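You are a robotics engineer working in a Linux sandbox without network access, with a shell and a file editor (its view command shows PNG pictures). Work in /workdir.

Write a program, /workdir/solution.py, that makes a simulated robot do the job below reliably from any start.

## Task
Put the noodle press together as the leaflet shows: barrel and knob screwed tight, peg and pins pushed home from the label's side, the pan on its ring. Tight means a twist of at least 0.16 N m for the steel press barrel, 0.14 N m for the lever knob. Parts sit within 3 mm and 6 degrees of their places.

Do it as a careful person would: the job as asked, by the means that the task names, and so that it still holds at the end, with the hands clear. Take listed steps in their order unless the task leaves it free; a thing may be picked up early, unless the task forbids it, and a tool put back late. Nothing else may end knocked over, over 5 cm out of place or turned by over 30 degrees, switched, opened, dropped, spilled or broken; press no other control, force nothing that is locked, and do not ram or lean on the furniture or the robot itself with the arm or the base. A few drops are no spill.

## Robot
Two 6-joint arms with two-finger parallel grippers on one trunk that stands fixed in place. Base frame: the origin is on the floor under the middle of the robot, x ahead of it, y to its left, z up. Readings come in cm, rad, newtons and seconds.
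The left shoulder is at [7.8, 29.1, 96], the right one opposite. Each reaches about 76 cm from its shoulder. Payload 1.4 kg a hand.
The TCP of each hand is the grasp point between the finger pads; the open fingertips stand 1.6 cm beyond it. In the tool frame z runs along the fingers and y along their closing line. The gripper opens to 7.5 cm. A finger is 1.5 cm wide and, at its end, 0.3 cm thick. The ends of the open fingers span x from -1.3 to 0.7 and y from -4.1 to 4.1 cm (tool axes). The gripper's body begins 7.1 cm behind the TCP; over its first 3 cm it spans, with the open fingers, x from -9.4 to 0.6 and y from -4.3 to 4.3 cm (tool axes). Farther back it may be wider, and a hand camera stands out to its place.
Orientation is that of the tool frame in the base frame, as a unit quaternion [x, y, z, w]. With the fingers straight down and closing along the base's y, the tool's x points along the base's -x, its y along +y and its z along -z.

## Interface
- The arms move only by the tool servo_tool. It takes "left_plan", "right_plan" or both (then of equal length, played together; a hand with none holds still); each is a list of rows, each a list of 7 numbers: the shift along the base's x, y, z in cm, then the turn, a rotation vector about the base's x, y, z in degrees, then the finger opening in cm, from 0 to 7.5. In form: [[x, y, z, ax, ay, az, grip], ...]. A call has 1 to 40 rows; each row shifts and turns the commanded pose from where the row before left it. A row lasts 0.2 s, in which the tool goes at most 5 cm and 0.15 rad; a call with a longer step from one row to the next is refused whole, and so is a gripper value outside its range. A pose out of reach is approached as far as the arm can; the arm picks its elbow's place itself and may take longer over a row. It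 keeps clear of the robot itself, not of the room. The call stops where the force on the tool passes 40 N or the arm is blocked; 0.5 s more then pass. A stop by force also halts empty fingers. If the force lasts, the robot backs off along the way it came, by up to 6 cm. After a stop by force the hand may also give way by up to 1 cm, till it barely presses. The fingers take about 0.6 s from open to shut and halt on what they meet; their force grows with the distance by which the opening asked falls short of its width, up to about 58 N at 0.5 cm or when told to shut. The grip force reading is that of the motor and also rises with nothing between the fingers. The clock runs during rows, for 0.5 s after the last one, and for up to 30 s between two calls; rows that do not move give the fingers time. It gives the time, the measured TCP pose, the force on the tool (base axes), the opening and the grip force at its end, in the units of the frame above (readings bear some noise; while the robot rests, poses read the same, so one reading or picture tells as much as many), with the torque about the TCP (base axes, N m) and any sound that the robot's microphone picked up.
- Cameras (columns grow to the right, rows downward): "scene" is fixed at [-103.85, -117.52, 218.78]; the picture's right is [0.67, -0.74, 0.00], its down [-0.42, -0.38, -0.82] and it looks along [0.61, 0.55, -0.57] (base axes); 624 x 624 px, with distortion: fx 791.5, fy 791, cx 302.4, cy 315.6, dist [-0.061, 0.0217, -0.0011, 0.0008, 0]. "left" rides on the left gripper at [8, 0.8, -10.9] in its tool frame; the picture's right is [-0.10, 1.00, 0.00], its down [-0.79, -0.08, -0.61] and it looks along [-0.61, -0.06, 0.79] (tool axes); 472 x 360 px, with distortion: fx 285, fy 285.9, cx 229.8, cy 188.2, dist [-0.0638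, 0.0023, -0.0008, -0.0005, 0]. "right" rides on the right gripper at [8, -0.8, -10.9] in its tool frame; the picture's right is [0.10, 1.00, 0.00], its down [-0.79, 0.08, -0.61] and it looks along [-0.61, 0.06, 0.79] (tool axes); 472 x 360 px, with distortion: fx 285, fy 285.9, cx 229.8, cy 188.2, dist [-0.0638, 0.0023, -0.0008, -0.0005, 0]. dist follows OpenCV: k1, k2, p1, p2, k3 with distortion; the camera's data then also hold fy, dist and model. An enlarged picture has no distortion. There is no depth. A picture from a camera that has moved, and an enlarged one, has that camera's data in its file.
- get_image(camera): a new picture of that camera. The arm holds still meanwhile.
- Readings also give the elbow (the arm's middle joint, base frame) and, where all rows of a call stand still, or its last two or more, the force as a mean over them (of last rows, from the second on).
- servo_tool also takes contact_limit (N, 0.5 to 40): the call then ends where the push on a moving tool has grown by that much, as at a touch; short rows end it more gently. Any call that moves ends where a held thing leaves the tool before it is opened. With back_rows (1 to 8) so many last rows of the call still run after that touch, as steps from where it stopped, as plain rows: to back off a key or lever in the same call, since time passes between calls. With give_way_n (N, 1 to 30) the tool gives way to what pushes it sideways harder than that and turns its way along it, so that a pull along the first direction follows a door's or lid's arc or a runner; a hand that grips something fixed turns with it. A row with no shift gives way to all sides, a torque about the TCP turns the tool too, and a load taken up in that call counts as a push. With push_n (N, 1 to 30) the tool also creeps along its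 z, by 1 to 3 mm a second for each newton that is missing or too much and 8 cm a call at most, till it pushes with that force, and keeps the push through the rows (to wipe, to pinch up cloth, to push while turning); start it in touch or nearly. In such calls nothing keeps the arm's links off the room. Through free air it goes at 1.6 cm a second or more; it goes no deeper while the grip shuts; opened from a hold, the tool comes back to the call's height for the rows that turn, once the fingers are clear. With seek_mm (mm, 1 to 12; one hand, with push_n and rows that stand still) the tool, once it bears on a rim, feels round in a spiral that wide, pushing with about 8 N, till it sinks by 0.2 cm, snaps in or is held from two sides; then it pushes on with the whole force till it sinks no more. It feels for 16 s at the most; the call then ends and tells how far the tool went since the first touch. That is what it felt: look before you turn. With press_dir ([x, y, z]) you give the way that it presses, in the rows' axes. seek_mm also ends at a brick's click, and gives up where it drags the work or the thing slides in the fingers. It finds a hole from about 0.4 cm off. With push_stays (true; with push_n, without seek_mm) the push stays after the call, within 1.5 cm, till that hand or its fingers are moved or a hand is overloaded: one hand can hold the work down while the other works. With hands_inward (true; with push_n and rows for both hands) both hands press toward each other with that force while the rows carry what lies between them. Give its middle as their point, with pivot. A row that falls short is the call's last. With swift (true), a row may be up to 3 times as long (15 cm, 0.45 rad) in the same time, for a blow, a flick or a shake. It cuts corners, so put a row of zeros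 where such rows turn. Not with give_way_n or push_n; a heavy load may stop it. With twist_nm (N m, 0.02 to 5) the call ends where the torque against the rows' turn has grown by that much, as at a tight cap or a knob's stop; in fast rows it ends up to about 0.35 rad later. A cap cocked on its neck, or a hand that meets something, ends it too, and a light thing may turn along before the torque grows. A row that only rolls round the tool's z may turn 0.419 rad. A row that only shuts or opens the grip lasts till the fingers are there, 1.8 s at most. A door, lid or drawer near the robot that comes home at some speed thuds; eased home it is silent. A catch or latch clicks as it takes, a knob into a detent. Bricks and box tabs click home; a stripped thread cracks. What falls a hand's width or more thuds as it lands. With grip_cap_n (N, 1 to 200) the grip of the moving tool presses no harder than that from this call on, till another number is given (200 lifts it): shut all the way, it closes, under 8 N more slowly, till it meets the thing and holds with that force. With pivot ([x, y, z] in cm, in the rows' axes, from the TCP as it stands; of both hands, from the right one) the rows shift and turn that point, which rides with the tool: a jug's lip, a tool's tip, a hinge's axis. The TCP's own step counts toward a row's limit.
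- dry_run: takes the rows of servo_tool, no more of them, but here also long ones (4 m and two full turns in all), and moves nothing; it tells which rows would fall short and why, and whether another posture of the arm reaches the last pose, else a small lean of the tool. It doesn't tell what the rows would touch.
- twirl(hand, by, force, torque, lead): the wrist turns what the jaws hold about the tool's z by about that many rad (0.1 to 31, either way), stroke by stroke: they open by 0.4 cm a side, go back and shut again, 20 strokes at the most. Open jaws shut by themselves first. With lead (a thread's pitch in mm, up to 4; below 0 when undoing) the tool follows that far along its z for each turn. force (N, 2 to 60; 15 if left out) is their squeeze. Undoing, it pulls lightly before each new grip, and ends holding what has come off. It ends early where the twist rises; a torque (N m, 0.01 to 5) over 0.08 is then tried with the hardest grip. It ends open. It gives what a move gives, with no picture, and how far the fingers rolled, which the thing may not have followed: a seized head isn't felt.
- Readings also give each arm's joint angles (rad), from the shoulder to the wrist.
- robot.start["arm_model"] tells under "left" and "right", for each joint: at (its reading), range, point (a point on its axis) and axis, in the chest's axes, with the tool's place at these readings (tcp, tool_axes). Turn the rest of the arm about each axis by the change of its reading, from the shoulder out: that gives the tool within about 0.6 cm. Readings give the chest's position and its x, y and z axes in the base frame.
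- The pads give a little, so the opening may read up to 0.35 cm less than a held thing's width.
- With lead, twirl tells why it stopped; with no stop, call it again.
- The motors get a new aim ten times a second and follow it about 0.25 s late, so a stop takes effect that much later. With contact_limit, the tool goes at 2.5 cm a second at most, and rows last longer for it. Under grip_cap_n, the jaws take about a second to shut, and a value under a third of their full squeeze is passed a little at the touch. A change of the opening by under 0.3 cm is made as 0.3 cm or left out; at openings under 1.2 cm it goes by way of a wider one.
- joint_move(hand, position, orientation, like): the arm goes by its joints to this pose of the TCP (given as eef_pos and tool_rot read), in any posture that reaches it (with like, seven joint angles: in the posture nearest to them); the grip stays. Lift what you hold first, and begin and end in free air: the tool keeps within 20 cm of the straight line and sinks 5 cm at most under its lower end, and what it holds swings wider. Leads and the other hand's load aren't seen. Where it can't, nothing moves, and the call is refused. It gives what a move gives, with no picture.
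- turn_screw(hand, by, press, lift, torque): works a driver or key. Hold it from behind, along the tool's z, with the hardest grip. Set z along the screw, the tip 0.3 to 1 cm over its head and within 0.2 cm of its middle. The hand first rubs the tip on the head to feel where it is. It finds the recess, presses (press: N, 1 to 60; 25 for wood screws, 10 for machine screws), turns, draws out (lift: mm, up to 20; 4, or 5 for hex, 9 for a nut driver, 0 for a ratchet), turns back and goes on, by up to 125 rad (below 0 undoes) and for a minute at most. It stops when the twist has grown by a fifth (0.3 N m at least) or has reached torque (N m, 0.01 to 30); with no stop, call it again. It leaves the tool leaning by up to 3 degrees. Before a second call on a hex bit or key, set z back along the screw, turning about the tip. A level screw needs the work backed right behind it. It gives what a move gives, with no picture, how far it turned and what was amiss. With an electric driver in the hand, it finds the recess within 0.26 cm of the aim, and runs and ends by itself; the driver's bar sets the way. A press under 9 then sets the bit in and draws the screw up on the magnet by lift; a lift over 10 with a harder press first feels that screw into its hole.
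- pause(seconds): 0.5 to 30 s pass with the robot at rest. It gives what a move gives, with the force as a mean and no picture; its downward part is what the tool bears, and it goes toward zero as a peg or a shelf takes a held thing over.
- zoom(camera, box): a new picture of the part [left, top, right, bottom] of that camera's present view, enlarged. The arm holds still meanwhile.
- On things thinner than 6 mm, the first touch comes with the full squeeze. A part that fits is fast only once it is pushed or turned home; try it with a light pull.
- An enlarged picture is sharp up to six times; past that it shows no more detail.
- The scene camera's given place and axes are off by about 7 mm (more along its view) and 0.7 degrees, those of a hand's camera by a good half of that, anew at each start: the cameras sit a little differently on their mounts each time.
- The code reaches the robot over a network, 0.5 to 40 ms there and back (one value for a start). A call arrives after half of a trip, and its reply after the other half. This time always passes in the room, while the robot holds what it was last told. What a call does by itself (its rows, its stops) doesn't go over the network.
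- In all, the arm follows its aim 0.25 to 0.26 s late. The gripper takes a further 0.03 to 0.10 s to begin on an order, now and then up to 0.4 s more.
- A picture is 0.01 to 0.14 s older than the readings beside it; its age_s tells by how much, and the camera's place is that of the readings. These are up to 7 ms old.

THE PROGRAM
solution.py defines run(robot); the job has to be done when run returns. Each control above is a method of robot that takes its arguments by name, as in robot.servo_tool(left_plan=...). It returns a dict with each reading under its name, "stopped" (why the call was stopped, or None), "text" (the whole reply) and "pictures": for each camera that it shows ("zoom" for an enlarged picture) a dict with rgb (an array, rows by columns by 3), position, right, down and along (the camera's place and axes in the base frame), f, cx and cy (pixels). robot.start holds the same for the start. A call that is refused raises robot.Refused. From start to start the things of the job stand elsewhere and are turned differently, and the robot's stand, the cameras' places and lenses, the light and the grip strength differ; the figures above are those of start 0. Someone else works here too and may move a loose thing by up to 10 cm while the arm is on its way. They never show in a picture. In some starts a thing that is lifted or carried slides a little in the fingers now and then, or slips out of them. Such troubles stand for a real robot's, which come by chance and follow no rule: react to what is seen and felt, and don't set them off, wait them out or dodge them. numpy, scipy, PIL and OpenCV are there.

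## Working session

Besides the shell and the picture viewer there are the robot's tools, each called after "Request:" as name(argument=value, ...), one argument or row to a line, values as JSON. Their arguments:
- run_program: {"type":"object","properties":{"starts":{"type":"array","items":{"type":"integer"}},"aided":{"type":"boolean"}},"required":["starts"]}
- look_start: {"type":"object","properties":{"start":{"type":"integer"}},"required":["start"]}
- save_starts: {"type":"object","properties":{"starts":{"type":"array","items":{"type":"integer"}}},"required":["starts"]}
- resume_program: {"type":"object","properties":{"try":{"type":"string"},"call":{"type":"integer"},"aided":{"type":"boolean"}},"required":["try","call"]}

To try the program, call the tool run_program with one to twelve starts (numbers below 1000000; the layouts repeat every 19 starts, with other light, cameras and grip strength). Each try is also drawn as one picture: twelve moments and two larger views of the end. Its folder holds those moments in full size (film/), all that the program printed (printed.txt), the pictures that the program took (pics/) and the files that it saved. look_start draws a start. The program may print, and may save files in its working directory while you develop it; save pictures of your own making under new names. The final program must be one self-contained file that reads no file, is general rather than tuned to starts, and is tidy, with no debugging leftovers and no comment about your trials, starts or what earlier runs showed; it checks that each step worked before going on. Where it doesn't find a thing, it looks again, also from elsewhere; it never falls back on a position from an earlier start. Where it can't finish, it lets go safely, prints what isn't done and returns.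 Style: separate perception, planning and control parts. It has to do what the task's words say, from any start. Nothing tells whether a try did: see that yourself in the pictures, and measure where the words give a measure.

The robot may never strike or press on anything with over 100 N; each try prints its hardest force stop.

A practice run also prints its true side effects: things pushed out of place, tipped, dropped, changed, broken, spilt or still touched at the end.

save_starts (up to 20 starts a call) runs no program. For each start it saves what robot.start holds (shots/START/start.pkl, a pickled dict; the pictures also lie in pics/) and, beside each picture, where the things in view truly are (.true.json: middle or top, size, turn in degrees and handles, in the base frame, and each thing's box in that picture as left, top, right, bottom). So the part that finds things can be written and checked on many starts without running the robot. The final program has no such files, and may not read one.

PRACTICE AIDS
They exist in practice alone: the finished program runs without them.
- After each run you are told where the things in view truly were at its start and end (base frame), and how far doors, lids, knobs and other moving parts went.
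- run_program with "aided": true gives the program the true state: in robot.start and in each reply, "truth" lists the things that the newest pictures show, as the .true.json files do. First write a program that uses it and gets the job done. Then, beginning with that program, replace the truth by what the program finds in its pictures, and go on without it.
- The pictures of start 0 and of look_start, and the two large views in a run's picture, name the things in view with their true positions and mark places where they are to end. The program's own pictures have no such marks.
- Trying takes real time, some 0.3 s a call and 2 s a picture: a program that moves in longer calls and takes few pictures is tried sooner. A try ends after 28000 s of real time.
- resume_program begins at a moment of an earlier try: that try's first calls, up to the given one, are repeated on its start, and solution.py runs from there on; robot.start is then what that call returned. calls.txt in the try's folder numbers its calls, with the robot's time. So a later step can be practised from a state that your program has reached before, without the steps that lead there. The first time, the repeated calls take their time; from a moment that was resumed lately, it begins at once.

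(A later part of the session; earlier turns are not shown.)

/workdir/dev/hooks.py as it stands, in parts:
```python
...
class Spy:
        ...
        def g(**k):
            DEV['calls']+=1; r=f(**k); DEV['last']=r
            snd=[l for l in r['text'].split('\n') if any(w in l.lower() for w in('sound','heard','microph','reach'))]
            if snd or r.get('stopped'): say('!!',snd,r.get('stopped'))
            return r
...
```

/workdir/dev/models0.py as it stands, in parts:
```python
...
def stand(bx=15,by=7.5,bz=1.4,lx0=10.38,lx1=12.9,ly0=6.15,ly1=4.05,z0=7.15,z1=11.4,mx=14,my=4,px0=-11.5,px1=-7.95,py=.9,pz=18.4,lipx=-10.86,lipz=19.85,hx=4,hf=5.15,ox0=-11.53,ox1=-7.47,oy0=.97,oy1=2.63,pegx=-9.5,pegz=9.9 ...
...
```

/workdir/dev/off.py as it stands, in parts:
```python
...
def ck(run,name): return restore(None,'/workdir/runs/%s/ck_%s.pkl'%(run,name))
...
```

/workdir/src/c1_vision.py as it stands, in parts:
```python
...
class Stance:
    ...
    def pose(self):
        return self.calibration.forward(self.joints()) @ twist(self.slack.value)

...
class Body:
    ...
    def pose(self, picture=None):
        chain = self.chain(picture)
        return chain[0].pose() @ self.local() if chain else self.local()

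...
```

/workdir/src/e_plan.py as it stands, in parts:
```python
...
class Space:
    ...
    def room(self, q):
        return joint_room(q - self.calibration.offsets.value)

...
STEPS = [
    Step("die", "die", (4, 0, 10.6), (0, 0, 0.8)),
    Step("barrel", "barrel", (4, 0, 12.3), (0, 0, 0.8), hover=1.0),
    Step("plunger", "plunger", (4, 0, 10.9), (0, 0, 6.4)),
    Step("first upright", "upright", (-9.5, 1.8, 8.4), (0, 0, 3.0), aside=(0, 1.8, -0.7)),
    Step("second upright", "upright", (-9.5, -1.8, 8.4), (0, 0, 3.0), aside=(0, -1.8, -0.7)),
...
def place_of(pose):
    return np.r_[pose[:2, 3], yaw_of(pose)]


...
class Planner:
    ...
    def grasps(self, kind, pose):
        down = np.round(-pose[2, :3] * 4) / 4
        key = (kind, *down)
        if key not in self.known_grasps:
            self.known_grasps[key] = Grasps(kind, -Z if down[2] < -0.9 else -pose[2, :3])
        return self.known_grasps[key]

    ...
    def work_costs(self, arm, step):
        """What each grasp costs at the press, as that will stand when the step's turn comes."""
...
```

```bash
cd /workdir && sed -n 260,500p src/g_job.py; cat dev/hooks.py dev/exp1.py dev/exp3.py dev/off.py dev/sum.sh dev/build.py dev/sub.py
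```

```text
            off = place_of(self.room.stand.pose()) - WORK_POSE
            if norm(off[:2]) < 2.0 and abs(wrap(off[2])) < 6 * DEG:
                return
            places, blocking = self.planner.stand_route()
            say("route", places[0], len(places), [b.kind for b in blocking])
            if blocking:
                self.relay(blocking[0], places)
            else:
                self.drag(*self.planner.strokes(places, first_only=True)[0])

    # ---- putting a part into the press

    def fetch(self, step):
        for _ in range(5):
            bodies = [b for b in self.room.loose() if b.kind == step.kind]
            transfers = [t for t in (self.planner.direct(b, step) for b in bodies) if t]
            if transfers:
                transfer = min(transfers, key=lambda t: t.cost)
                say("fetch", step.name, transfer.arm.hand, transfer.cost, transfer.grasp[:3, 2])
                self.pick(transfer)
                return transfer.arm
            self.relay(bodies[0], place_of(self.room.stand.pose())[None])
        raise Stuck("no grasp of the %s reaches the press" % step.kind)

    def watch(self, arm, step, way):
        """Bring the other hand's camera to where it sees the part meet the press."""
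        other, stand = self.rig.other(arm), self.room.stand
        tip = apply(stand.pose() @ step.way[1], step.tip)
        points = tip - np.outer([0.0, 0.7, 1.7], stand.pose()[:3, :3] @ step.inward)
        other.grip = 0.0
        shun = [unit(tip - (way[1] @ arm.camera)[:3, 3]), 0.6 * stand.pose()[:3, :3] @ step.inward]
        self.go(other, self.planner.view(other, points, (16, 40), shun, other=arm.calibration.inverse(way)))

    def measure(self, arm, step, body, spread, pictures=None):
        """Fit the press, the parts that guide a step, and its own part, all as one arm sees them."""
        other, stand = self.rig.other(arm), self.room.stand
        pictures = pictures or [self.rig.picture(arm.hand), self.rig.picture(other.hand)]
        other.stance.slack.spread = spread6(0.3, 0.4)
        stand_on_bench(stand, on_bench(*place_of(stand.pose())), spread6((0.4, 0.4, 0.2), (0.3, 0.3, 1.5)))
        body.loosen(spread)
        guides = [self.room.seated[name] for name in step.guides]
        found = fit(pictures, [stand, *guides, body], self.room.bodies, [other.stance.slack])
        say("measure", [(round(q, 2), n) for q, n in found.values()], "stand", stand.error.value, "part", body.error.value,
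            "slack", other.stance.slack.value, "guides", self.guidance(step))
        if found[stand][0] < 0.45:
            self.room.lose(stand)
            raise Stuck("the stand is not where it was")
        return found[body][0]

    def guidance(self, step):
        """How far the parts that guide a step stand off their places, where its part meets them."""
        tip = apply(step.way[1], step.tip)
        guides = [self.room.seated[name] for name in step.guides]
        offset = sum((apply(b.pivot @ twist(b.error.value) @ inv(b.pivot), tip) - tip for b in guides), np.zeros(3))
        return offset / max(len(guides), 1)

    def line_up(self, arm, step):
        """Bring the held part to hover before its place; gives the turn of it that was chosen."""
        stand, body, other = self.room.stand, arm.held, self.rig.other(arm)
        for _ in range(3):
            costs = self.planner.seat_costs(arm, step, body, inv(body.local())[None], np.array([arm.held_width]),
                                            stand.pose(), leeway=0.3)[0]
            say("line up", step.name, costs.min())
            if np.isinf(costs.min()):
                break
            like = SYMMETRY[step.kind][costs.argmin()]
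            self.begin_way(arm, self.way(step, body, like))
            self.watch(arm, step, self.way(step, body, like))
            pictures = [self.rig.picture(arm.hand), self.rig.picture(other.hand)]
            if self.check_hold(arm, pictures) < 0.9:
                self.measure(arm, step, body, HELD_SPREAD, pictures)
                self.aim(arm, step, like)
                return like
        raise RuntimeError("regrasp")

    def aim(self, arm, step, like):
        stand, body = self.room.stand, arm.held
        for _ in range(3):
            inward, tip = stand.pose()[:3, :3] @ step.inward, apply(body.local() @ inv(like), step.tip)
            target = self.way(step, body, like)[1]
            if norm(pose_error(arm.tool(), target)[:3]) > 0.5:
                self.rig.glide(arm, target, pace=0.6)
            self.rig.settle(arm, target, tip, within=0.07, angle=0.8, axis=inward, along=0.2)
            self.measure(arm, step, body, 0.5 * HELD_SPREAD)
            miss = pose_error(arm.tool(), self.way(step, body, like)[1], tip)
            say("miss", in_stand(self, miss[:3]), in_stand(self, miss[3:]) / DEG)
            if norm(np.cross(miss[:3], inward)) < 0.12 and norm(miss[3:]) < 1.5 * DEG:
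                break

    def way(self, step, body, like):
        """The tool's poses on a held part's way into the press."""
        return self.room.stand.pose() @ moved(step.way, self.guidance(step)) @ like @ inv(body.local())

    def seat(self, arm, step, like):
        body = arm.held
        body.put(step.seat, PLAY.get(step.kind, spread6(0.04, 0.3)), like, self.room.stand)
        self.room.seated[step.name] = body

    def push_in(self, arm, step, like, most):
        """Advance the part with as much force as it takes; gives how far it stays short of its seat."""
        inward, tip = self.room.stand.pose()[:3, :3] @ step.inward, apply(arm.held.local() @ inv(like), step.tip)
        goal, force = self.way(step, arm.held, like)[-1], 0.0
        miss = pose_error(arm.tool(), goal, tip)[:3]
        for _ in range(20):
            before = miss @ inward
            entered = before < step.depth - 0.4
            aim = max(before - 1.2 if entered else step.depth - 0.8, -0.25)
            target = moved(goal, -aim * inward) if entered else moved(arm.tool(), miss - aim * inward)
            self.rig.press({arm: (self.rig.line(arm, [target], 0.4), arm.wrench(force * inward, tip))})
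            miss = pose_error(arm.tool(), goal, tip)[:3]
            short = miss @ inward
            say("push", round(force, 1), "at", in_stand(self, -miss), in_stand(self, pose_error(goal, arm.tool())[3:]) / DEG, "F", in_stand(self, arm.force))
            astray = short > step.depth - 0.4 and norm(np.cross(miss, inward)) > 0.25
            if before - short < 0.1 and (astray or force >= (most if short > 0.2 else min(most, 4))):
                break
            force = np.clip(force + 5 * (short - aim - 0.15) + 4 * (short < 0.2), 0, most)
        return short

    def drive_home(self, arm, step, like):
        """Push a peg or pin home hard, while the other hand backs the press from its far side."""
        other, stand, body = self.rig.other(arm), self.room.stand, arm.held
        inward, tip = stand.pose()[:3, :3] @ step.inward, apply(body.local() @ inv(like), step.tip)
        goal = self.way(step, body, like)[-1]
        tool, touch = self.planner.backing(other, step, arm.calibration.inverse(np.array([arm.tool(), goal])))
        other.grip = STRADDLE
        self.go(other, other.calibration.inverse(moved(tool, 4.0 * inward)))
        self.rig.glide(other, moved(tool, 0.5 * inward), pace=0.8)
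        self.rig.settle(other, moved(tool, 0.4 * inward), touch, within=0.2, angle=2.0, axis=inward, along=0.25, tries=3)
        snap(self, "backing")
        for force in (0, 5, 10, 15, 20, 25):
            self.rig.press({a: (self.rig.line(a, [pose], 0.3)[-1:].repeat(2, 0), a.wrench(sign * force * inward, point))
                            for a, pose, point, sign in ((arm, goal, tip, 1), (other, tool, touch, -1))})
            say("drive", force, "at", in_stand(self, pose_error(goal, arm.tool(), tip)[:3]), in_stand(self, pose_error(goal, arm.tool())[3:]) / DEG,
                "F", in_stand(self, arm.force), "back", in_stand(self, pose_error(tool, other.tool(), touch)[:3]), "F", in_stand(self, other.force))
        snap(self, "driven")
        self.rig.relax(arm, other)
        self.rig.glide(other, moved(other.tool(), 4.0 * inward))

    def screw(self, arm, step, like):
        """Turn the part on stroke by stroke till it withstands the tightening torque."""
        body = arm.held
        goal = self.way(step, body, like)[-1]
        seat, grasp, down = goal @ body.local(), inv(body.local()), np.r_[-3 * Z, 0, 0, 0]
        self.park(self.rig.other(arm))
        back, on = self.planner.roll_range(arm, goal, arm.held_width + 1.2, [body])
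        say("range", back, on)

        def rolled():
            return wrap(yaw_of(goal) - yaw_of(arm.tool()) - (back + on) / 2) + (back + on) / 2

        def arc(start, end, pace, height):
            angles = np.linspace(start, end, int(abs(end - start) / pace) + 2)
            return arm.calibration.inverse(np.array([moved(seat @ turn(Z, -a) @ grasp, height * Z) for a in angles]))

        def stroke(angles, **stops):
            """Turn on through some angles; tells whether the torque has come."""
            height = (arm.tool() - goal)[2, 3]
            for start, end in zip(angles, angles[1:]):
                self.rig.press({arm: (arc(start, end, 0.05, height)[1:], down)}, **stops)
                log("stroke")
                if norm((arm.tool() - goal)[:2, 3]) > 1.0:
                    raise Halted("the fingers walk off")
                if arm.torque[2] > TIGHT:
                    return True
            return False

        def regrip(angle):
            self.rig.relax(arm)
            self.rig.set_grip(arm, arm.held_width + 1.2)
            self.rig.follow({arm: arc(rolled(), angle, 0.12, 0.3)})
            self.rig.set_grip(arm, 0.0)

        def log(n):
            say(n, 'at', pose_error(goal, arm.tool())[:3], 'roll %.3f' % rolled(), 'F', arm.force, 'T', arm.torque, 'w', arm.width)

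        self.rig.glide(arm, moved(goal, (step.depth - 0.3) * Z), pace=0.3, free=False)
        arm.weight = 0.0
        for _ in range(16):
            try:
                if stroke(np.linspace(rolled(), on, 4), twist_nm=0.2):
                    return
            except Halted:
                regrip(max(back, rolled() - 0.6))
                if stroke(rolled() + 0.03 * np.arange(12)):
                    return
            regrip(back)
        raise Stuck("the %s does not tighten" % body.kind)

    def install(self, step):
        arm = next((a for a in self.arms.values() if a.held), None) or self.fetch(step)
        body, like = arm.held, self.line_up(arm, step)
        if step.kind in SCREWED:
            self.screw(arm, step, like)
        else:
            inward = self.room.stand.pose()[:3, :3] @ step.inward
            for _ in range(4):
                short = self.push_in(arm, step, like, 12.0 if step.inward[2] else 0.0)
                say("inserted", step.name, "short by", short)
                if short < step.depth - 0.4:
                    break
                self.rig.glide(arm, moved(arm.tool(), -0.4 * inward), pace=0.3, free=False)
                self.aim(arm, step, like)
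            if step.kind in ("pin", "peg"):
                self.measure(arm, step, body, 0.5 * HELD_SPREAD)
                say("pin at", in_stand(self, pose_error(self.way(step, body, like)[-1], arm.tool())[:3]))
                checkpoint(self, step.name + " loose")
                self.drive_home(arm, step, like)
            elif short > 0.4:
                raise RuntimeError("short")
        self.seat(arm, step, like)
        self.let_go(arm, 0.9, 4.0)
        if step.kind in SCREWED + ("pin", "peg"):
            self.watch(arm, step, np.array([arm.tool()] * 2))
        self.measure(arm, step, body, spread6(0.3, 3))
        body.put(step.seat, PLAY.get(step.kind, spread6(0.04, 0.3)), like, self.room.stand)

    # ---- the whole job

    def recover(self):
        """Press on nothing any more, and notice what has left the fingers."""
        self.rig.relax(*self.arms.values())
        for arm in self.arms.values():
            if arm.held and arm.width < arm.held_width - 0.6:
                self.room.lose(arm.held)
                arm.held = None

    def persist(self, action, *arguments, tries=6):
        for attempt in range(tries):
            try:
                self.search()
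                return action(*arguments)
            except (Stuck, self.rig.robot.Refused) as trouble:
                say("TROUBLE", trouble)
                if attempt == tries - 1:
                    raise
                self.recover()
# ---- dev hooks
import pickle, time, json, traceback, os
np.set_printoptions(precision=2, suppress=True, linewidth=200)
exec(open('/workdir/dev/truth.py').read())
DEV=dict(n=0,calls=0,t0=time.time(),truth={})
def say(*w):
    with open(DEV.get('log','log.txt'),'a') as f: print('[%d]'%DEV['calls'],*[(round(x,2) if isinstance(x,float) else x) for x in w],file=f)
def draw(pic,bodies,im=None,col=(0,255,255),k=1,others=None):
    im=cv2.resize(pic.rgb,None,fx=k,fy=k,interpolation=cv2.INTER_CUBIC) if im is None else im
    for b in bodies:
        v=pic.view_of(b); P,n=outline(pic,b.shape,v,[o for o in (others or bodies) if o is not b],300)
        for u in pic.project(apply(v,P)): cv2.circle(im,tuple(np.round(((u+.5)*k-.5)*16).astype(int)),8,col,-1,cv2.LINE_AA,4)
    return im
_fit=fit
def fit(pictures,targets,bodies,*a,**k):
    r=_fit(pictures,targets,bodies,*a,**k)
    if not pictures or __import__('sys')._getframe(1).f_code.co_name=='find': return r
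    ims=[draw(p,targets,others=bodies) for p in pictures[:3]]; H=max(i.shape[0] for i in ims)
    cv2.imwrite('fit_%04d_%s.jpg'%(DEV['calls'],targets[-1].kind),np.hstack([np.pad(i,((0,H-i.shape[0]),(0,0),(0,0))) for i in ims])[...,::-1],[1,92])
    return r
class Spy:
    def __init__(s,robot): s._r=robot; s.start=robot.start; s.Refused=robot.Refused
    def __getattr__(s,name):
        f=getattr(s._r,name)
        def g(**k):
            DEV['calls']+=1; r=f(**k); DEV['last']=r
            snd=[l for l in r['text'].split('\n') if any(w in l.lower() for w in('sound','heard','microph','reach'))]
            if snd or r.get('stopped'): say('!!',snd,r.get('stopped'))
            return r
        return g
def truth_room(job,things,noise=1.0):
    rng=np.random.default_rng(0); room=job.room; room.bodies.clear(); room.missing=[]
    for t in things:
        if t['name'] not in KIND: continue
        b=Body(KIND[t['name']],np.eye(4),np.ones(6)); stand_on_bench(b,moved(true_pose(t),noise*np.r_[rng.normal(size=2)*.2,0]),on_top(.3,2)); room.bodies.append(b)
        if b.kind=='stand': room.stand=b
    g=np.array([(x,y) for x in np.arange(10,90,1.5) for y in np.arange(-60,90,1.5)]); ins=(g[:,0]>21)&(g[:,0]<73)&(g[:,1]>-42)&(g[:,1]<72)
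    room.bench,room.off_bench=g[ins],g[~ins]
class _P(pickle.Pickler):
    def persistent_id(s,o):
        if isinstance(o,Spy): return 'robot'
        if isinstance(o,type) and o.__name__ in globals() and globals()[o.__name__] is o and o.__module__==Job.__module__: return 'class:'+o.__name__
        for k,v in SHAPES.items():
            if o is v: return 'shape:'+k
    def reducer_override(s,o):
        if type(o).__module__==Job.__module__ and not isinstance(o,type): return object.__new__,(type(o),),o.__dict__
        return NotImplemented
def checkpoint(job,name):
    job.planner.known_grasps={}
    with open('ck_%s.pkl'%name.replace(' ','_'),'wb') as f: _P(f).dump((DEV['calls'],job))
    say('CHECKPOINT',name,'real %.0f s'%(time.time()-DEV['t0']))
def restore(robot,path):
    class U(pickle.Unpickler):
        def persistent_load(s,p): return robot if p=='robot' else globals()[p[6:]] if p[0]=='c' else SHAPES[p[6:]]
    DEV['calls'],job=U(open(path,'rb')).load(); return job
def snap(job,name,cams=('left','right')):
    ims=[job.rig.picture(c) for c in cams]
    cv2.imwrite('snap_%04d_%s.jpg'%(DEV['calls'],name.replace(' ','_')),np.hstack([p.rgb for p in ims])[...,::-1],[1,92])
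def in_stand(job,v): return job.room.stand.pose()[:3,:3].T@v
def log_push(job,arm,goal,inward,depths,tip=np.zeros(3)):
    for d in depths:
        job.rig.glide(arm,moved(goal,d*inward),pace=0.4,free=False)
        e=pose_error(goal,arm.tool(),tip); say('aim %+.1f'%d,'at',in_stand(job,e[:3]),'deg',in_stand(job,e[3:])/DEG,'F',in_stand(job,arm.force),'w',arm.width)

_play=Rig.play
def _logged(s,aims,*a,**k):
    pre={m:(m.aim.copy(),m.read.copy(),m.bias.copy(),m.friction.copy()) for m in aims}
    try: return _play(s,aims,*a,**k)
    finally:
        with open('moves.pkl','ab') as f:
            for m,(a0,r0,b,fr) in pre.items(): pickle.dump(dict(call=DEV['calls'],hand=m.hand,who=[x.name for x in traceback.extract_stack()[-5:-1]],aim0=a0,read0=r0,aims=np.array(aims[m]),read=m.read.copy(),bias=b,friction=fr,pressing=m.pressing.copy(),held=m.held and m.held.kind,force=m.force,torque=m.torque,width=m.width),f)
Rig.play=_logged

def auto_restore(robot):
    """the newest checkpoint whose arms stand as robot.start has them"""
    for f in sorted(glob.glob('/workdir/runs/*/ck_*.pkl'),reverse=True):
        if f.split('/')[3]<'017': break
        try: job=restore(robot,f)
        except Exception: continue
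        if all(norm(job.arms[h].tool_read[:3,3]-robot.start[h+'_eef_pos'])<0.06 for h in HANDS): say('resumed',f); DEV['last']=robot.start; return job
    raise RuntimeError('no checkpoint')

def truth_log(job,kinds,cam='scene'):
    job.rig.robot.get_image(camera=cam); T=DEV['last'].get('truth') or []
    T=T['things'] if isinstance(T,dict) else T
    st=[t for t in T if KIND.get(t['name'])=='stand']
    if not st: return say('truth: no stand',[t['name'] for t in T])
    S=true_pose(st[0]); out=[]
    for t in T:
        if KIND.get(t['name']) in kinds:
            P=inv(S)@true_pose(t)
            if norm(P[:2,3])<25: out+=[KIND[t['name']],P[:3,3],'yaw %.0f tilt %s'%(yaw_of(P)/DEG,t.get('tilt'))]
    say('TRUTH stand',st[0]['centre'],st[0]['yaw'],st[0].get('tilt'),*out)
def run(robot):
    robot=Spy(robot)
    try:
        if robot.start['time']>0: job=auto_restore(robot); upgrade(job)
        else:
            job=Job(robot); job.take_stock()
            say([(b.kind,place_of(b.pose()).round(2)) for b in job.room.bodies],job.room.missing)
            checkpoint(job,'cal')
        if not job.room.seated: job.persist(job.place_stand); checkpoint(job,'stand')
        for step in STEPS:
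            if step.name not in job.room.seated: job.persist(job.install,step); checkpoint(job,step.name)
    except Exception as e: say(traceback.format_exc()); print(repr(e))
    print('END',DEV['calls'],len(job.room.seated))
def upgrade(job):
    for a in job.arms.values():
        if not hasattr(a,'pressing'): a.pressing=np.zeros(6)
def run(robot):
    robot=Spy(robot)
    try:
        job=auto_restore(robot); self=job; step=STEPS[5]; arm=job.arms['left']; other=job.arms['right']; body=arm.held; stand=job.room.stand
        like=min(SYMMETRY['peg'],key=lambda l:norm(pose_error(arm.tool(),job.way(step,body,l)[1])[3:]))
        truth_log(job,['peg'])
        inward, tip = stand.pose()[:3, :3] @ step.inward, apply(body.local() @ inv(like), step.tip)
        goal = self.way(step, body, like)[-1]
        tool, touch = self.planner.backing(other, step, arm.calibration.inverse(np.array([arm.tool(), goal])))
        say('backer',(inv(stand.pose())@tool)[:3,:3].T,'pusher',(inv(stand.pose())@goal)[:3,:3].T)
        other.grip = STRADDLE
        self.go(other, other.calibration.inverse(moved(tool, 4.0 * inward)))
        self.rig.glide(other, moved(tool, 0.5 * inward), pace=0.8)
        self.rig.settle(other, moved(tool, 0.3 * inward), touch, within=0.2, angle=2.0, axis=inward, along=0.25, tries=3)
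        force,balance=0.0,0.0
        def state():
            return pose_error(goal, arm.tool(), tip)[:3]@inward, pose_error(tool, other.tool(), touch)[:3]@inward
        at,back=state()
        for k in range(26):
            ahead=min(at-back*(back>0)+0.4,0.2)
            self.rig.press({a: (self.rig.line(a, [pose], 0.3)[-1:].repeat(3, 0), a.wrench(f * inward, point))
                            for a, pose, point, f in ((arm, moved(goal,ahead*inward), tip, force), (other, tool, touch, -force-balance))})
            was=at-back*(back>0); at,back=state()
            say("drive", force, balance, "at", in_stand(self, pose_error(goal, arm.tool(), tip)[:3]), in_stand(self, pose_error(goal, arm.tool())[3:]) / DEG,
                "F", in_stand(self, arm.force), "back", in_stand(self, pose_error(tool, other.tool(), touch)[:3]), "F", in_stand(self, other.force))
            if k%3==2: truth_log(job,['peg'])
            balance=float(np.clip(balance+3*back,-4,6))
            if at-back*(back>0)-was<0.2: force+=2.0
            if force>26 or back>1.5: break
        snap(self,'driven'); self.rig.relax(arm,other); truth_log(job,['peg'])
    except Exception as e: say(traceback.format_exc()); print(repr(e))
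"""offline: exec the sources + hooks; ck(path) restores a checkpoint"""
import glob as _g
for _f in sorted(_g.glob('/workdir/src/*.py')): exec(compile(open(_f).read(),_f,'exec'))
exec(open('/workdir/dev/hooks.py').read()); DEV['log']='/dev/stdout'; Rig.play=_play; fit=_fit
def ck(run,name): return restore(None,'/workdir/runs/%s/ck_%s.pkl'%(run,name))
def plan_map(job,extra=(),k=7):
    """top view: x up, y left"""
    im=np.full((90*k,150*k,3),255,np.uint8); P=lambda p:np.round(np.c_[(90-p[:,1])*k,(100-p[:,0])*k]).astype(np.int32)
    for p in P(job.room.off_bench): cv2.circle(im,tuple(p),1,(150,150,150),-1)
    for b in job.room.bodies:
        for h in b.shape.hulls: cv2.polylines(im,[cv2.convexHull(P(apply(b.pose(),h)))],True,(0,0,200) if b.kind in FIXTURES else (0,0,0))
    for pl in extra: cv2.polylines(im,[P(apply(on_bench(*pl),at_height(oblong(-15,15,-7.5,7.5),0)))],True,(0,160,0))
    return im
#!/bin/bash
# short summary of a batch: dev/sum.sh 023
for d in /workdir/runs/$1_start*; do echo "== $(basename $d): $(grep CHECKPOINT $d/log.txt | sed 's/\[\([0-9]*\)\] CHECKPOINT \(.*\) real.*/\2@\1/' | tail -${2:-3} | tr '\n' ',')"; grep -E "TROUBLE|SLID|heard|^[A-Za-z.<>_]*(Error|Stuck|Halted|Refused)" $d/log.txt | cut -c1-${4:-150} | head -${3:-12}; done
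"""python3 dev/build.py [dev files...] : concatenates src (+ dev extras) into solution.py"""
import glob,sys
src=''.join(open(f).read() for f in sorted(glob.glob('/workdir/src/*.py')))
for f in sys.argv[1:]: src+='\n\n'+(open(f).read() if f.endswith('.py') else f)
open('/workdir/solution.py','w').write(src); compile(src,'solution.py','exec'); print(len(src.split('\n')),'lines')
def sub(f,a,b,n=1):
    f=f if '/' in f else __import__('glob').glob('/workdir/src/%s*'%f)[0]
    s=open(f).read(); assert s.count(a)>=1,(f,a)
    if n==1: assert s.count(a)==1,(f,a,s.count(a))
    open(f,'w').write(s.replace(a,b))
def between(f,a,b,new):
    """replace from marker a up to (not including) marker b (None = end of file)"""
    f=f if '/' in f else __import__('glob').glob('/workdir/src/%s*'%f)[0]
    s=open(f).read(); assert s.count(a)==1,(f,a,s.count(a)); i=s.index(a); j=len(s) if b is None else s.index(b,i+1)
    open(f,'w').write(s[:i]+new+s[j:])
```

```bash
cd /workdir && cat runs/024_start12/log.txt | cut -c1-220; ls runs/024_start12; tail -5 runs/024_start12/calls.txt; tail -5 runs/024_start12/printed.txt
```

```text
[387] resumed /workdir/runs/023_start12/ck_peg_loose.pkl
[388] TRUTH stand [42.0, 23.8, 83.9] -160.0 0 peg [ -9.47 -11.46  11.67] yaw -0 tilt 30
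[388] backer [[ 0.54 -0.64  0.54]
 [-0.71  0.    0.71]
 [-0.45 -0.77 -0.45]] pusher [[ 0.04  1.    0.07]
 [ 0.87 -0.   -0.5 ]
 [-0.5   0.08 -0.86]]
[394] drive 0.0 0.0 at [-0.28 -8.11 -0.16] [-0.85  0.6   0.51] F [-5.27  1.12 -2.03] back [-0.15  0.06  0.47] F [12.21  4.5   2.53]
[395] drive 2.0 0.19 at [-0.22 -7.98 -0.07] [-0.59  0.36  0.31] F [-1.45 -0.26 -4.61] back [-0.04 -0.42  0.38] F [-1.33  1.92  2.26]
[396] drive 4.0 -1.08 at [-0.17 -7.86 -0.05] [-0.4   0.21  0.37] F [-1.54 -5.13 -4.64] back [ 0.07 -0.18  0.29] F [-6.34 -1.57 -1.95]
[397] TRUTH stand [42.0, 23.8, 83.9] -160.0 0 peg [ -9.47 -11.46  11.77] yaw -0 tilt 30
[398] drive 6.0 -1.61 at [-0.08 -7.52  0.11] [-0.1   0.16  0.22] F [-1.69 -6.24 -4.7 ] back [ 0.38 -0.24 -0.17] F [-5.82 -1.35 -2.54]
[399] drive 6.0 -2.33 at [-0.09 -7.06  0.09] [0.   0.24 0.05] F [ 4.39 -6.64  0.35] back [ 0.15 -0.22  0.08] F [-7.46 -1.61 -2.34]
[400] drive 6.0 -3.0 at [-0.09 -6.62  0.09] [0.34 0.06 0.08] F [ 4.96 -6.77  0.41] back [ 0.42 -0.03 -0.43] F [ 1.73  0.13 -1.68]
[401] TRUTH stand [42.0, 23.8, 83.9] -160.0 0 peg [ -9.43 -10.2   11.77] yaw -0 tilt 30
[402] drive 6.0 -3.1 at [-0.11 -6.14  0.12] [ 0.75 -0.16  0.57] F [-0.65 -6.71  2.05] back [-0.28 -0.06  0.89] F [ 2.81  1.13 -1.63]
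[403] drive 6.0 -3.28 at [-0.07 -5.57  0.12] [0.43 0.2  0.04] F [-1.42 -6.77  2.22] back [-0.06 -0.34  0.51] F [-9.52 -1.3  -2.28]
[404] drive 6.0 -4.0 at [-0.08 -5.04  0.15] [0.44 0.12 0.29] F [ 3.86 -6.99 -0.28] back [ 0.04  0.05 -0.02] F [ 1.39  0.26 -1.1 ]
[405] TRUTH stand [42.0, 23.8, 83.9] -160.0 0 peg [-9.49 -8.58 11.77] yaw -0 tilt 30
[406] drive 6.0 -3.84 at [-0.13 -4.57  0.13] [0.41 0.14 0.46] F [ 4.61 -7.17  0.12] back [-0.14  0.02  0.56] F [-3.88 -1.01 -1.47]
[407] drive 6.0 -3.79 at [-0.09 -4.08  0.12] [-0.01  0.32 -0.15] F [ 4.56 -7.36  0.01] back [-0.05 -0.33  0.52] F [-9.95 -0.85 -2.09]
[408] drive 6.0 -4.0 at [-0.08 -3.49  0.12] [0.6  0.01 0.17] F [ 4.73 -7.3   0.5 ] back [ 0.09  0.12 -0.08] F [-0.2  -0.51 -1.31]
[409] TRUTH stand [42.0, 23.8, 83.9] -160.0 0 peg [-9.48 -7.09 11.77] yaw -0 tilt 30
[410] drive 6.0 -3.64 at [-0.09 -3.15  0.14] [0.56 0.04 0.2 ] F [ 4.41 -7.83  0.29] back [-0.   -0.31  0.21] F [-6.54  0.75 -1.77]
[411] drive 6.0 -4.0 at [-0.07 -2.81  0.11] [0.44 0.04 0.22] F [ 4.6  -7.66  0.73] back [-0.11  0.03  0.44] F [-9.24 -3.3  -2.46]
[412] drive 6.0 -3.9 at [-0.09 -2.48  0.11] [0.45 0.06 0.18] F [ 4.26 -7.95  0.81] back [ 0.39 -0.31 -0.22] F [-10.75  -2.41  -3.52]
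[413] TRUTH stand [42.0, 23.8, 83.9] -160.0 0 peg [-9.42 -6.05 11.77] yaw -0 tilt 30
[414] drive 6.0 -4.0 at [-0.08 -2.08  0.13] [0.42 0.13 0.07] F [ 4.46 -8.   -0.  ] back [ 0.05  0.02 -0.05] F [-9.8  -3.13 -2.63]
[415] drive 6.0 -3.95 at [-0.07 -1.57  0.12] [ 0.43  0.13 -0.14] F [ 4.7  -7.79  0.01] back [0.04 0.01 0.16] F [ 3.48  1.05 -2.25]
[416] drive 6.0 -3.92 at [-0.08 -1.09  0.12] [0.25 0.16 0.07] F [ 4.12 -8.09 -0.46] back [-0.23  0.01  0.56] F [-9.25 -2.84 -2.18]
[417] TRUTH stand [42.0, 23.8, 83.9] -160.0 0 peg [-9.48 -4.75 11.77] yaw -0 tilt 30
[418] drive 6.0 -3.89 at [-0.11 -0.93  0.06] [-0.17  0.19  0.26] F [ 4.62 -9.56  0.37] back [ 0.59 -0.25 -0.74] F [-6.1  -0.17 -2.59]
[419] drive 8.0 -4.0 at [-0.09 -0.35  0.11] [0.11 0.09 0.16] F [ 3.37 -9.25 -0.69] back [-0.21 -0.17  0.65] F [ 2.37  2.41 -2.18]
[420] drive 8.0 -4.0 at [-0.07  0.15  0.1 ] [0.02 0.23 0.07] F [  3.78 -10.02  -0.28] back [-0.11 -0.12  0.5 ] F [-9.42 -1.98 -2.55]
[421] TRUTH stand [42.0, 23.7, 83.9] -161.0 0 peg [-9.44 -3.84 11.77] yaw 1 tilt 30
[422] drive 8.0 -4.0 at [-0.07  0.15  0.09] [0.01 0.22 0.07] F [ 3.53 -9.26  0.14] back [-0.05 -0.16  0.5 ] F [-5.87 -0.57  1.64]
[423] drive 10.0 -4.0 at [-0.07  0.3   0.1 ] [ 0.08  0.2  -0.06] F [  4.8  -10.73   0.26] back [-0.02 -0.19  0.54] F [10.    5.99  1.91]
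[424] drive 12.0 -4.0 at [-0.03  0.31  0.13] [ 0.21  0.2  -0.11] F [ 0.06 -9.53  1.61] back [ 0.03 -0.3   0.54] F [-3.29  3.53  2.21]
[425] TRUTH stand [42.0, 23.7, 83.9] -161.0 0 peg [-9.41 -3.75 11.77] yaw 1 tilt 30
[426] drive 14.0 -4.0 at [-0.02  0.37  0.15] [ 0.27  0.24 -0.24] F [ -0.05 -10.72   2.63] back [ 0.07 -0.39  0.58] F [-6.39  4.47  1.99]
[427] drive 16.0 -4.0 at [-0.    0.42  0.2 ] [ 0.41  0.23 -0.29] F [ -0.26 -12.67   2.5 ] back [ 0.12 -0.48  0.58] F [-2.69  7.01  2.35]
[431] TRUTH stand [42.0, 23.7, 83.9] -161.0 0 peg [-9.41 -3.75 11.77] yaw 1 tilt 30
calls.txt
film
film.png
log.txt
moves.pkl
pics
printed.txt
snap_0429_driven.jpg
solution.py
427 836.8 s servo_tool
428 836.8 s get_image
429 836.9 s get_image
430 838.8 s servo_tool
431 838.9 s get_image
```

View /workdir/dev/leaflet.png

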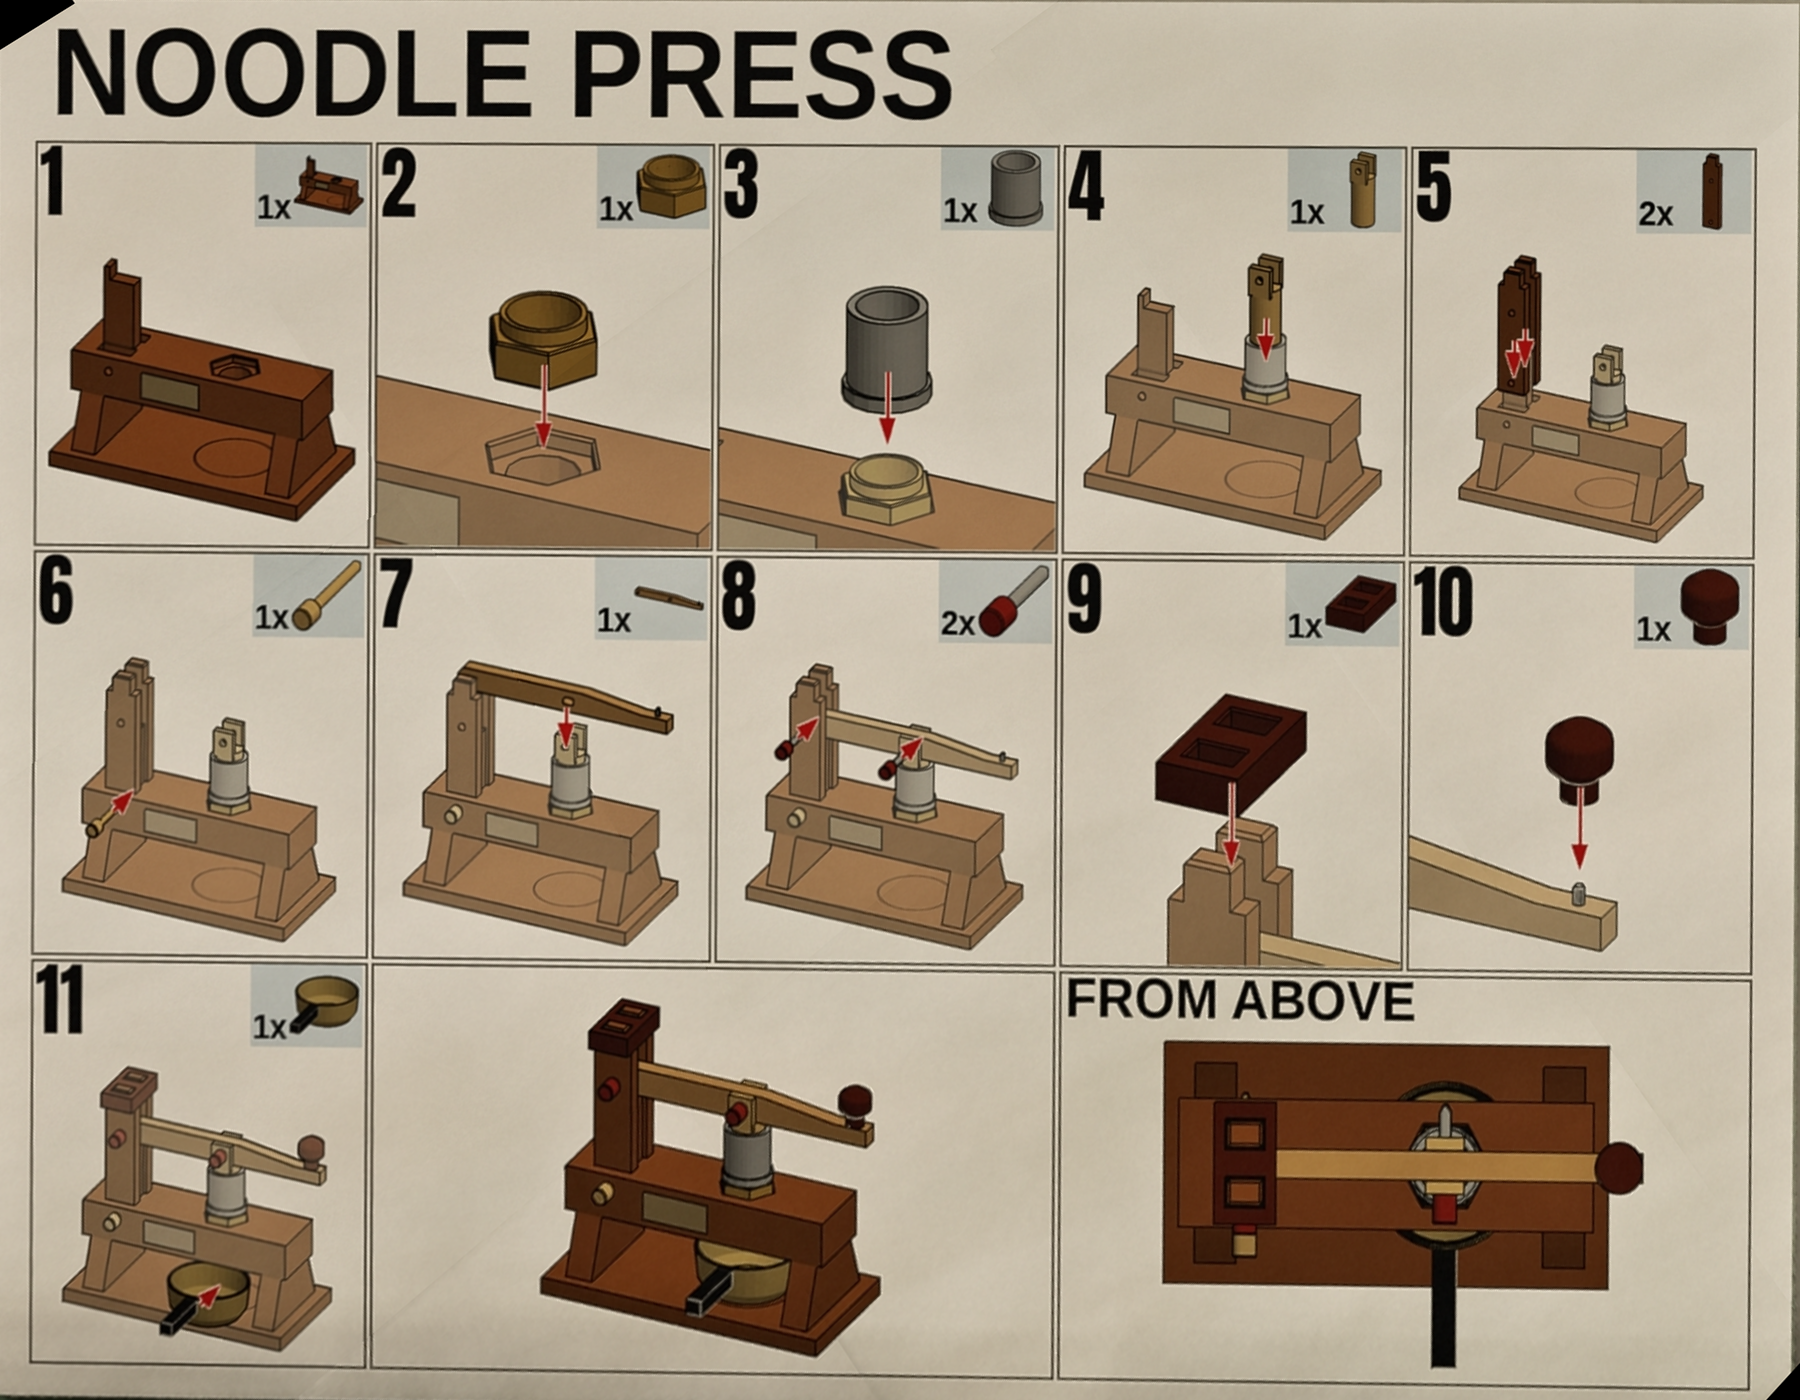

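View /workdir/runs/024_start12/snap_0429_driven.jpg

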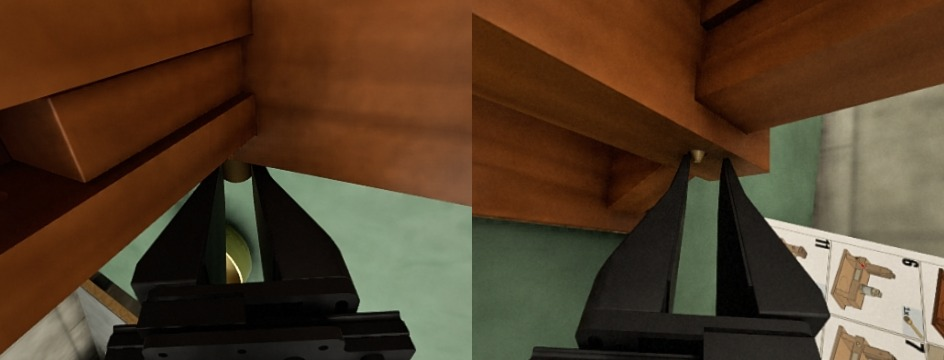

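```bash
cd /workdir && cat dev/truth.py dev/fake.py; for s in 1 3 9 14 16; do echo == $s; tail -25 runs/023_start$s/log.txt | cut -c1-170 | grep -v "^ \|Traceback" | tail -12; done
```

```text
"""truth helpers (dev only): poses of the things in my model frames"""
import json,glob,pickle
KIND={'noodle press stand':'stand','brass noodle die':'die','forked plunger':'plunger','press upright':'upright','head block':'head','press lever':'lever','long wooden peg':'peg','red-headed steel pin':'pin','small noodle pan':'pan','steel press barrel':'barrel','lever knob':'knob','pin rest':'rest','slotted block':'block'}
def true_things(s):
    seen={}
    for f in sorted(glob.glob(f'/workdir/shots/{s}/pics/*.true.json')):
        for t in json.load(open(f))['things']: seen[(t['name'],tuple(t.get('centre',t.get('top',[0]))))]=t
    return list(seen.values())
def true_pose(t):
    k=KIND[t['name']]; c=np.array(t['centre'],float); R=turn(Z,t['yaw']*DEG)
    if k in('pin','peg'):
        mid=apply(np.eye(4),SHAPES[k].middle); return shift(*c)@R@turn(X,-t['tilt']*DEG)@shift(*-mid)
    if k=='pan': return shift(*c)@R@shift(0,3.5,-2)
    return shift(*c)@R@shift(0,0,-t['size'][2]/2)
def layout(s): return [(KIND[t['name']],true_pose(t)) for t in true_things(s) if t['name'] in KIND]
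"""offline stand-in for the robot: ideal motion, no pictures; perception is patched out"""
class FakeRobot:
    Refused=RuntimeError
    def __init__(s,start):
        s.start=start; s.T={h:frame(Rotation.from_quat(start[h+'_tool_rot']).as_matrix(),start[h+'_eef_pos']) for h in HANDS}; s.w={h:7.5 for h in HANDS}; s.time=0; s.hold={}; s.calls=0; s.pics=0
    def reply(s):
        r=dict(stopped=None,text='')
        for h in HANDS:
            T=s.T[h]; q=inverse(h,T); assert np.isfinite(q).all()
            r.update({h+'_tool_rot':Rotation.from_matrix(T[:3,:3]).as_quat(),h+'_eef_pos':T[:3,3].copy(),h+'_grip_width':s.w[h],h+'_torque':np.zeros(3),h+'_contact_force':np.zeros(3),h+'_joint angles':np.insert(q,2,0)})
        return r
    def servo_tool(s,**k):
        s.calls+=1
        for h in HANDS:
            rows=k.get(h+'_plan',[]); assert len(rows)<=40
            for r in rows:
                assert norm(np.array(r[:3]))<=5 and norm(np.array(r[3:6]))*DEG<=.15 and 0<=r[6]<=7.5,r
                T=s.T[h]; s.T[h]=frame(cv2.Rodrigues(np.array(r[3:6])*DEG)[0]@T[:3,:3],T[:3,3]+r[:3]); s.w[h]=max(r[6],s.hold.get(h,0))
        s.time+=.5+.2*max(len(k.get(h+'_plan',[])) for h in HANDS)
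        return s.reply()
def fake_job(s,start=None):
    global DEAD_BAND,WEIGHTS
    DEAD_BAND=np.full(6,1e-6); WEIGHTS={}
    robot=FakeRobot(pickle.load(open(f'/workdir/shots/{s}/start.pkl','rb'))); job=Job(robot); truth_room(job,true_things(s),0)
    def pic(*a,**k): robot.pics+=1
    job.rig.picture=pic; grip=job.grip; let=job.let_go
    def g(t): robot.hold[t.arm.hand]=t.width; grip(t)
    def l(arm,*a,**k): let(arm,*a,**k); robot.hold[arm.hand]=0
    job.grip=g; job.let_go=l
    return robot,job
def fit(pictures,targets,bodies,*a,**k): return {b:(.9,100) for b in targets}
Arm.learn=lambda s,b:None
== 1
[763] refind peg 0.76 94 [-0.    0.01 -0.  ]
[766] grip peg left 1.45 [ 0.   -0.06  0.01  0.   -0.    0.  ]
[769] hold peg 0.8 0.14 [-0.06 -0.04  0.05  0.    0.01  0.  ] down [0.13 0.   0.99]
[775] refind peg 0.77 90 [-0.07  0.08  0.  ]
[775] relay peg right [47.55  6.5  -1.57] 34.84
[778] refind peg 0.73 77 [-0.1   0.06  0.  ]
[782] grip peg right 1.45 [-0.08 -0.03 -0.08  0.    0.01 -0.  ]
[785] hold peg 0.81 0.21 [-0.06  0.01  0.19  0.   -0.    0.  ] down [ 0.47 -0.    0.88]
[793] refind peg 0.73 77 [-0.19 -0.01 -0.  ]
[793] TROUBLE no grasp of the peg reaches the press
<run_path>.Stuck: no grasp of the peg reaches the press

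== 3
[389] refind peg 0.82 104 [ 0.01 -0.06 -0.01]
[395] grip peg left 1.44 [-0.47  0.23 -0.1   0.01  0.01  0.01]
[399] hold peg 0.79 0.32 [ 0.01 -0.   -0.09 -0.02 -0.02 -0.03] down [ 0.55 -0.01  0.83]
[408] refind peg 0.75 104 [-0.05 -0.48 -0.  ]
[408] fetch peg left 1.96 [ 0.  0. -1.]
[410] refind peg 0.8 107 [-0.11  0.29  0.  ]
[414] grip peg left 1.44 [-0.12  0.1   0.    0.01  0.02  0.  ]
[415] line up peg 1.16
[419] SLID peg 0.77 0.98 [-0.25 -0.01  0.45  0.   -0.05 -0.  ] down [-0.01  0.5   0.86]
[419] line up peg inf
RuntimeError: regrasp

== 9
[365] inserted first upright short by -0.25
[370] measure [(0.69, 496), (0.72, 379)] stand [ 0.08 -0.12  0.15  0.    0.01 -0.  ] part [-0.    0.05 -0.02  0.    0.    0.  ] slack [ 0.04  0.08  0.18 -0.01  0.   -0.  
[370] CHECKPOINT first upright real 806 s
[370] TROUBLE no way to take the upright
[371] TROUBLE no way to take the upright
[372] TROUBLE no way to take the upright
[373] TROUBLE no way to take the upright
[374] TROUBLE no way to take the upright
[375] TROUBLE no way to take the upright
<run_path>.Stuck: no way to take the upright

== 14
[494] search ['peg'] 3
[511] found [('pin', array([45.02, -7.43, -1.21]), np.float64(1.0)), ('barrel', array([30.79, 27.63,  2.66]), np.float64(1.0))]
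[511] search ['peg'] 4
[529] found [('barrel', array([30.79, 27.63,  2.66]), np.float64(1.0)), ('peg', array([25.93, 16.87, -1.3 ]), np.float64(1.0))]
[529] TROUBLE no way to take the peg
[530] TROUBLE no way to take the peg
[531] TROUBLE no way to take the peg
[532] TROUBLE no way to take the peg
[533] TROUBLE no way to take the peg
<run_path>.Stuck: no way to take the peg

== 16
[793] refind peg 0.74 80 [-0.04 -0.05  0.  ]
[797] grip peg left 1.45 [-0.05 -0.04 -0.01  0.   -0.   -0.01]
[800] hold peg 0.85 0.51 [-0.18 -0.05  0.43  0.01 -0.02  0.  ] down [0.46 0.   0.89]
[808] refind peg 0.78 82 [-0.35  0.03  0.  ]
[808] relay peg left [47.55  5.   -1.57] 35.9
[810] refind peg 0.66 58 [-0.06 -0.08  0.  ]
[813] grip peg left 1.45 [-0.14  0.1  -0.04  0.    0.    0.  ]
[816] hold peg 0.8 0.42 [-0.11 -0.03  0.37 -0.    0.01 -0.01] down [ 0.74 -0.    0.68]
[823] refind peg 0.62 60 [-1.04  0.03  0.01]
[823] TROUBLE no grasp of the peg reaches the press
<run_path>.Stuck: no grasp of the peg reaches the press
```

```bash
cd /workdir
cat > /tmp/p1.py <<'E'
exec(open('/workdir/dev/off.py').read())
for run in ['023_start1','023_start16','023_start3','023_start14','023_start12']:
    job=ck(run,'second_upright'); P=job.planner
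    print(run,place_of(job.room.stand.pose()),[(b.kind,place_of(b.pose()).round(1)) for b in job.room.bodies if b.kind in('peg','pin')])
    for step in (STEPS[5],STEPS[7],STEPS[8]):
      for arm in job.arms.values():
        c=P.work_costs(arm,step); g=P.grasps(step.kind,np.eye(4))
        print('  ',step.name,arm.hand,[(int(round(np.degrees(np.arccos(g.poses[i][1,2])))),'A' if g.poses[i][1,0]>0 else 'B',round(c[i],1)) for i in np.flatnonzero(np.isfinite(c))])
E
python3 /tmp/p1.py 2>&1 | sed 's/np.float64//g'
```

```text
023_start1 [42.14 23.37 -2.72] [('peg', array([45.3, -1.3,  0.1])), ('pin', array([ 48.1, -19.2,  -2.1])), ('pin', array([ 54., -12.,  -2.]))]
   peg left []
   peg right []
   pivot pin left [(90, 'A', (1.5))]
   pivot pin right []
   fork pin left []
   fork pin right []
023_start16 [41.76 23.37 -2.71] [('peg', array([29. , -5. , -3.1])), ('pin', array([ 42.8, -16.5,   0.2])), ('pin', array([33.3, 58.7,  1.6]))]
   peg left []
   peg right []
   pivot pin left [(90, 'A', (1.5)), (20, 'A', (3.2))]
   pivot pin right []
   fork pin left [(20, 'A', (3.2))]
   fork pin right []
023_start3 [42.24 24.51 -2.82] [('peg', array([47.9, -9.7,  0.3])), ('pin', array([ 30.9, -10.5,  -1.7])), ('pin', array([37.3,  0.2, -1.6]))]
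   peg left [(90, 'A', (1.4))]
   peg right []
   pivot pin left [(90, 'A', (1.2))]
   pivot pin right []
   fork pin left [(90, 'A', (1.6))]
   fork pin right []
023_start14 [34.59 28.87 -2.84] [('peg', array([23.9, 11.6,  3.1])), ('pin', array([ 47.4, -16.1,   0.8])), ('pin', array([45. , -7.4, -1.2]))]
   peg left [(90, 'A', (1.5))]
   peg right []
   pivot pin left [(90, 'A', (1.3))]
   pivot pin right []
   fork pin left [(90, 'A', (2.0))]
   fork pin right []
023_start12 [41.5  23.85 -2.8 ] [('peg', array([28.5, 69.9, -3.1])), ('pin', array([25. , -4.3, -2.1])), ('pin', array([ 42.8, -25.6,  -0.7]))]
   peg left [(90, 'A', (1.5))]
   peg right []
   pivot pin left [(90, 'A', (1.3))]
   pivot pin right []
   fork pin left [(90, 'A', (1.8)), (20, 'A', (3.1))]
   fork pin right []
```

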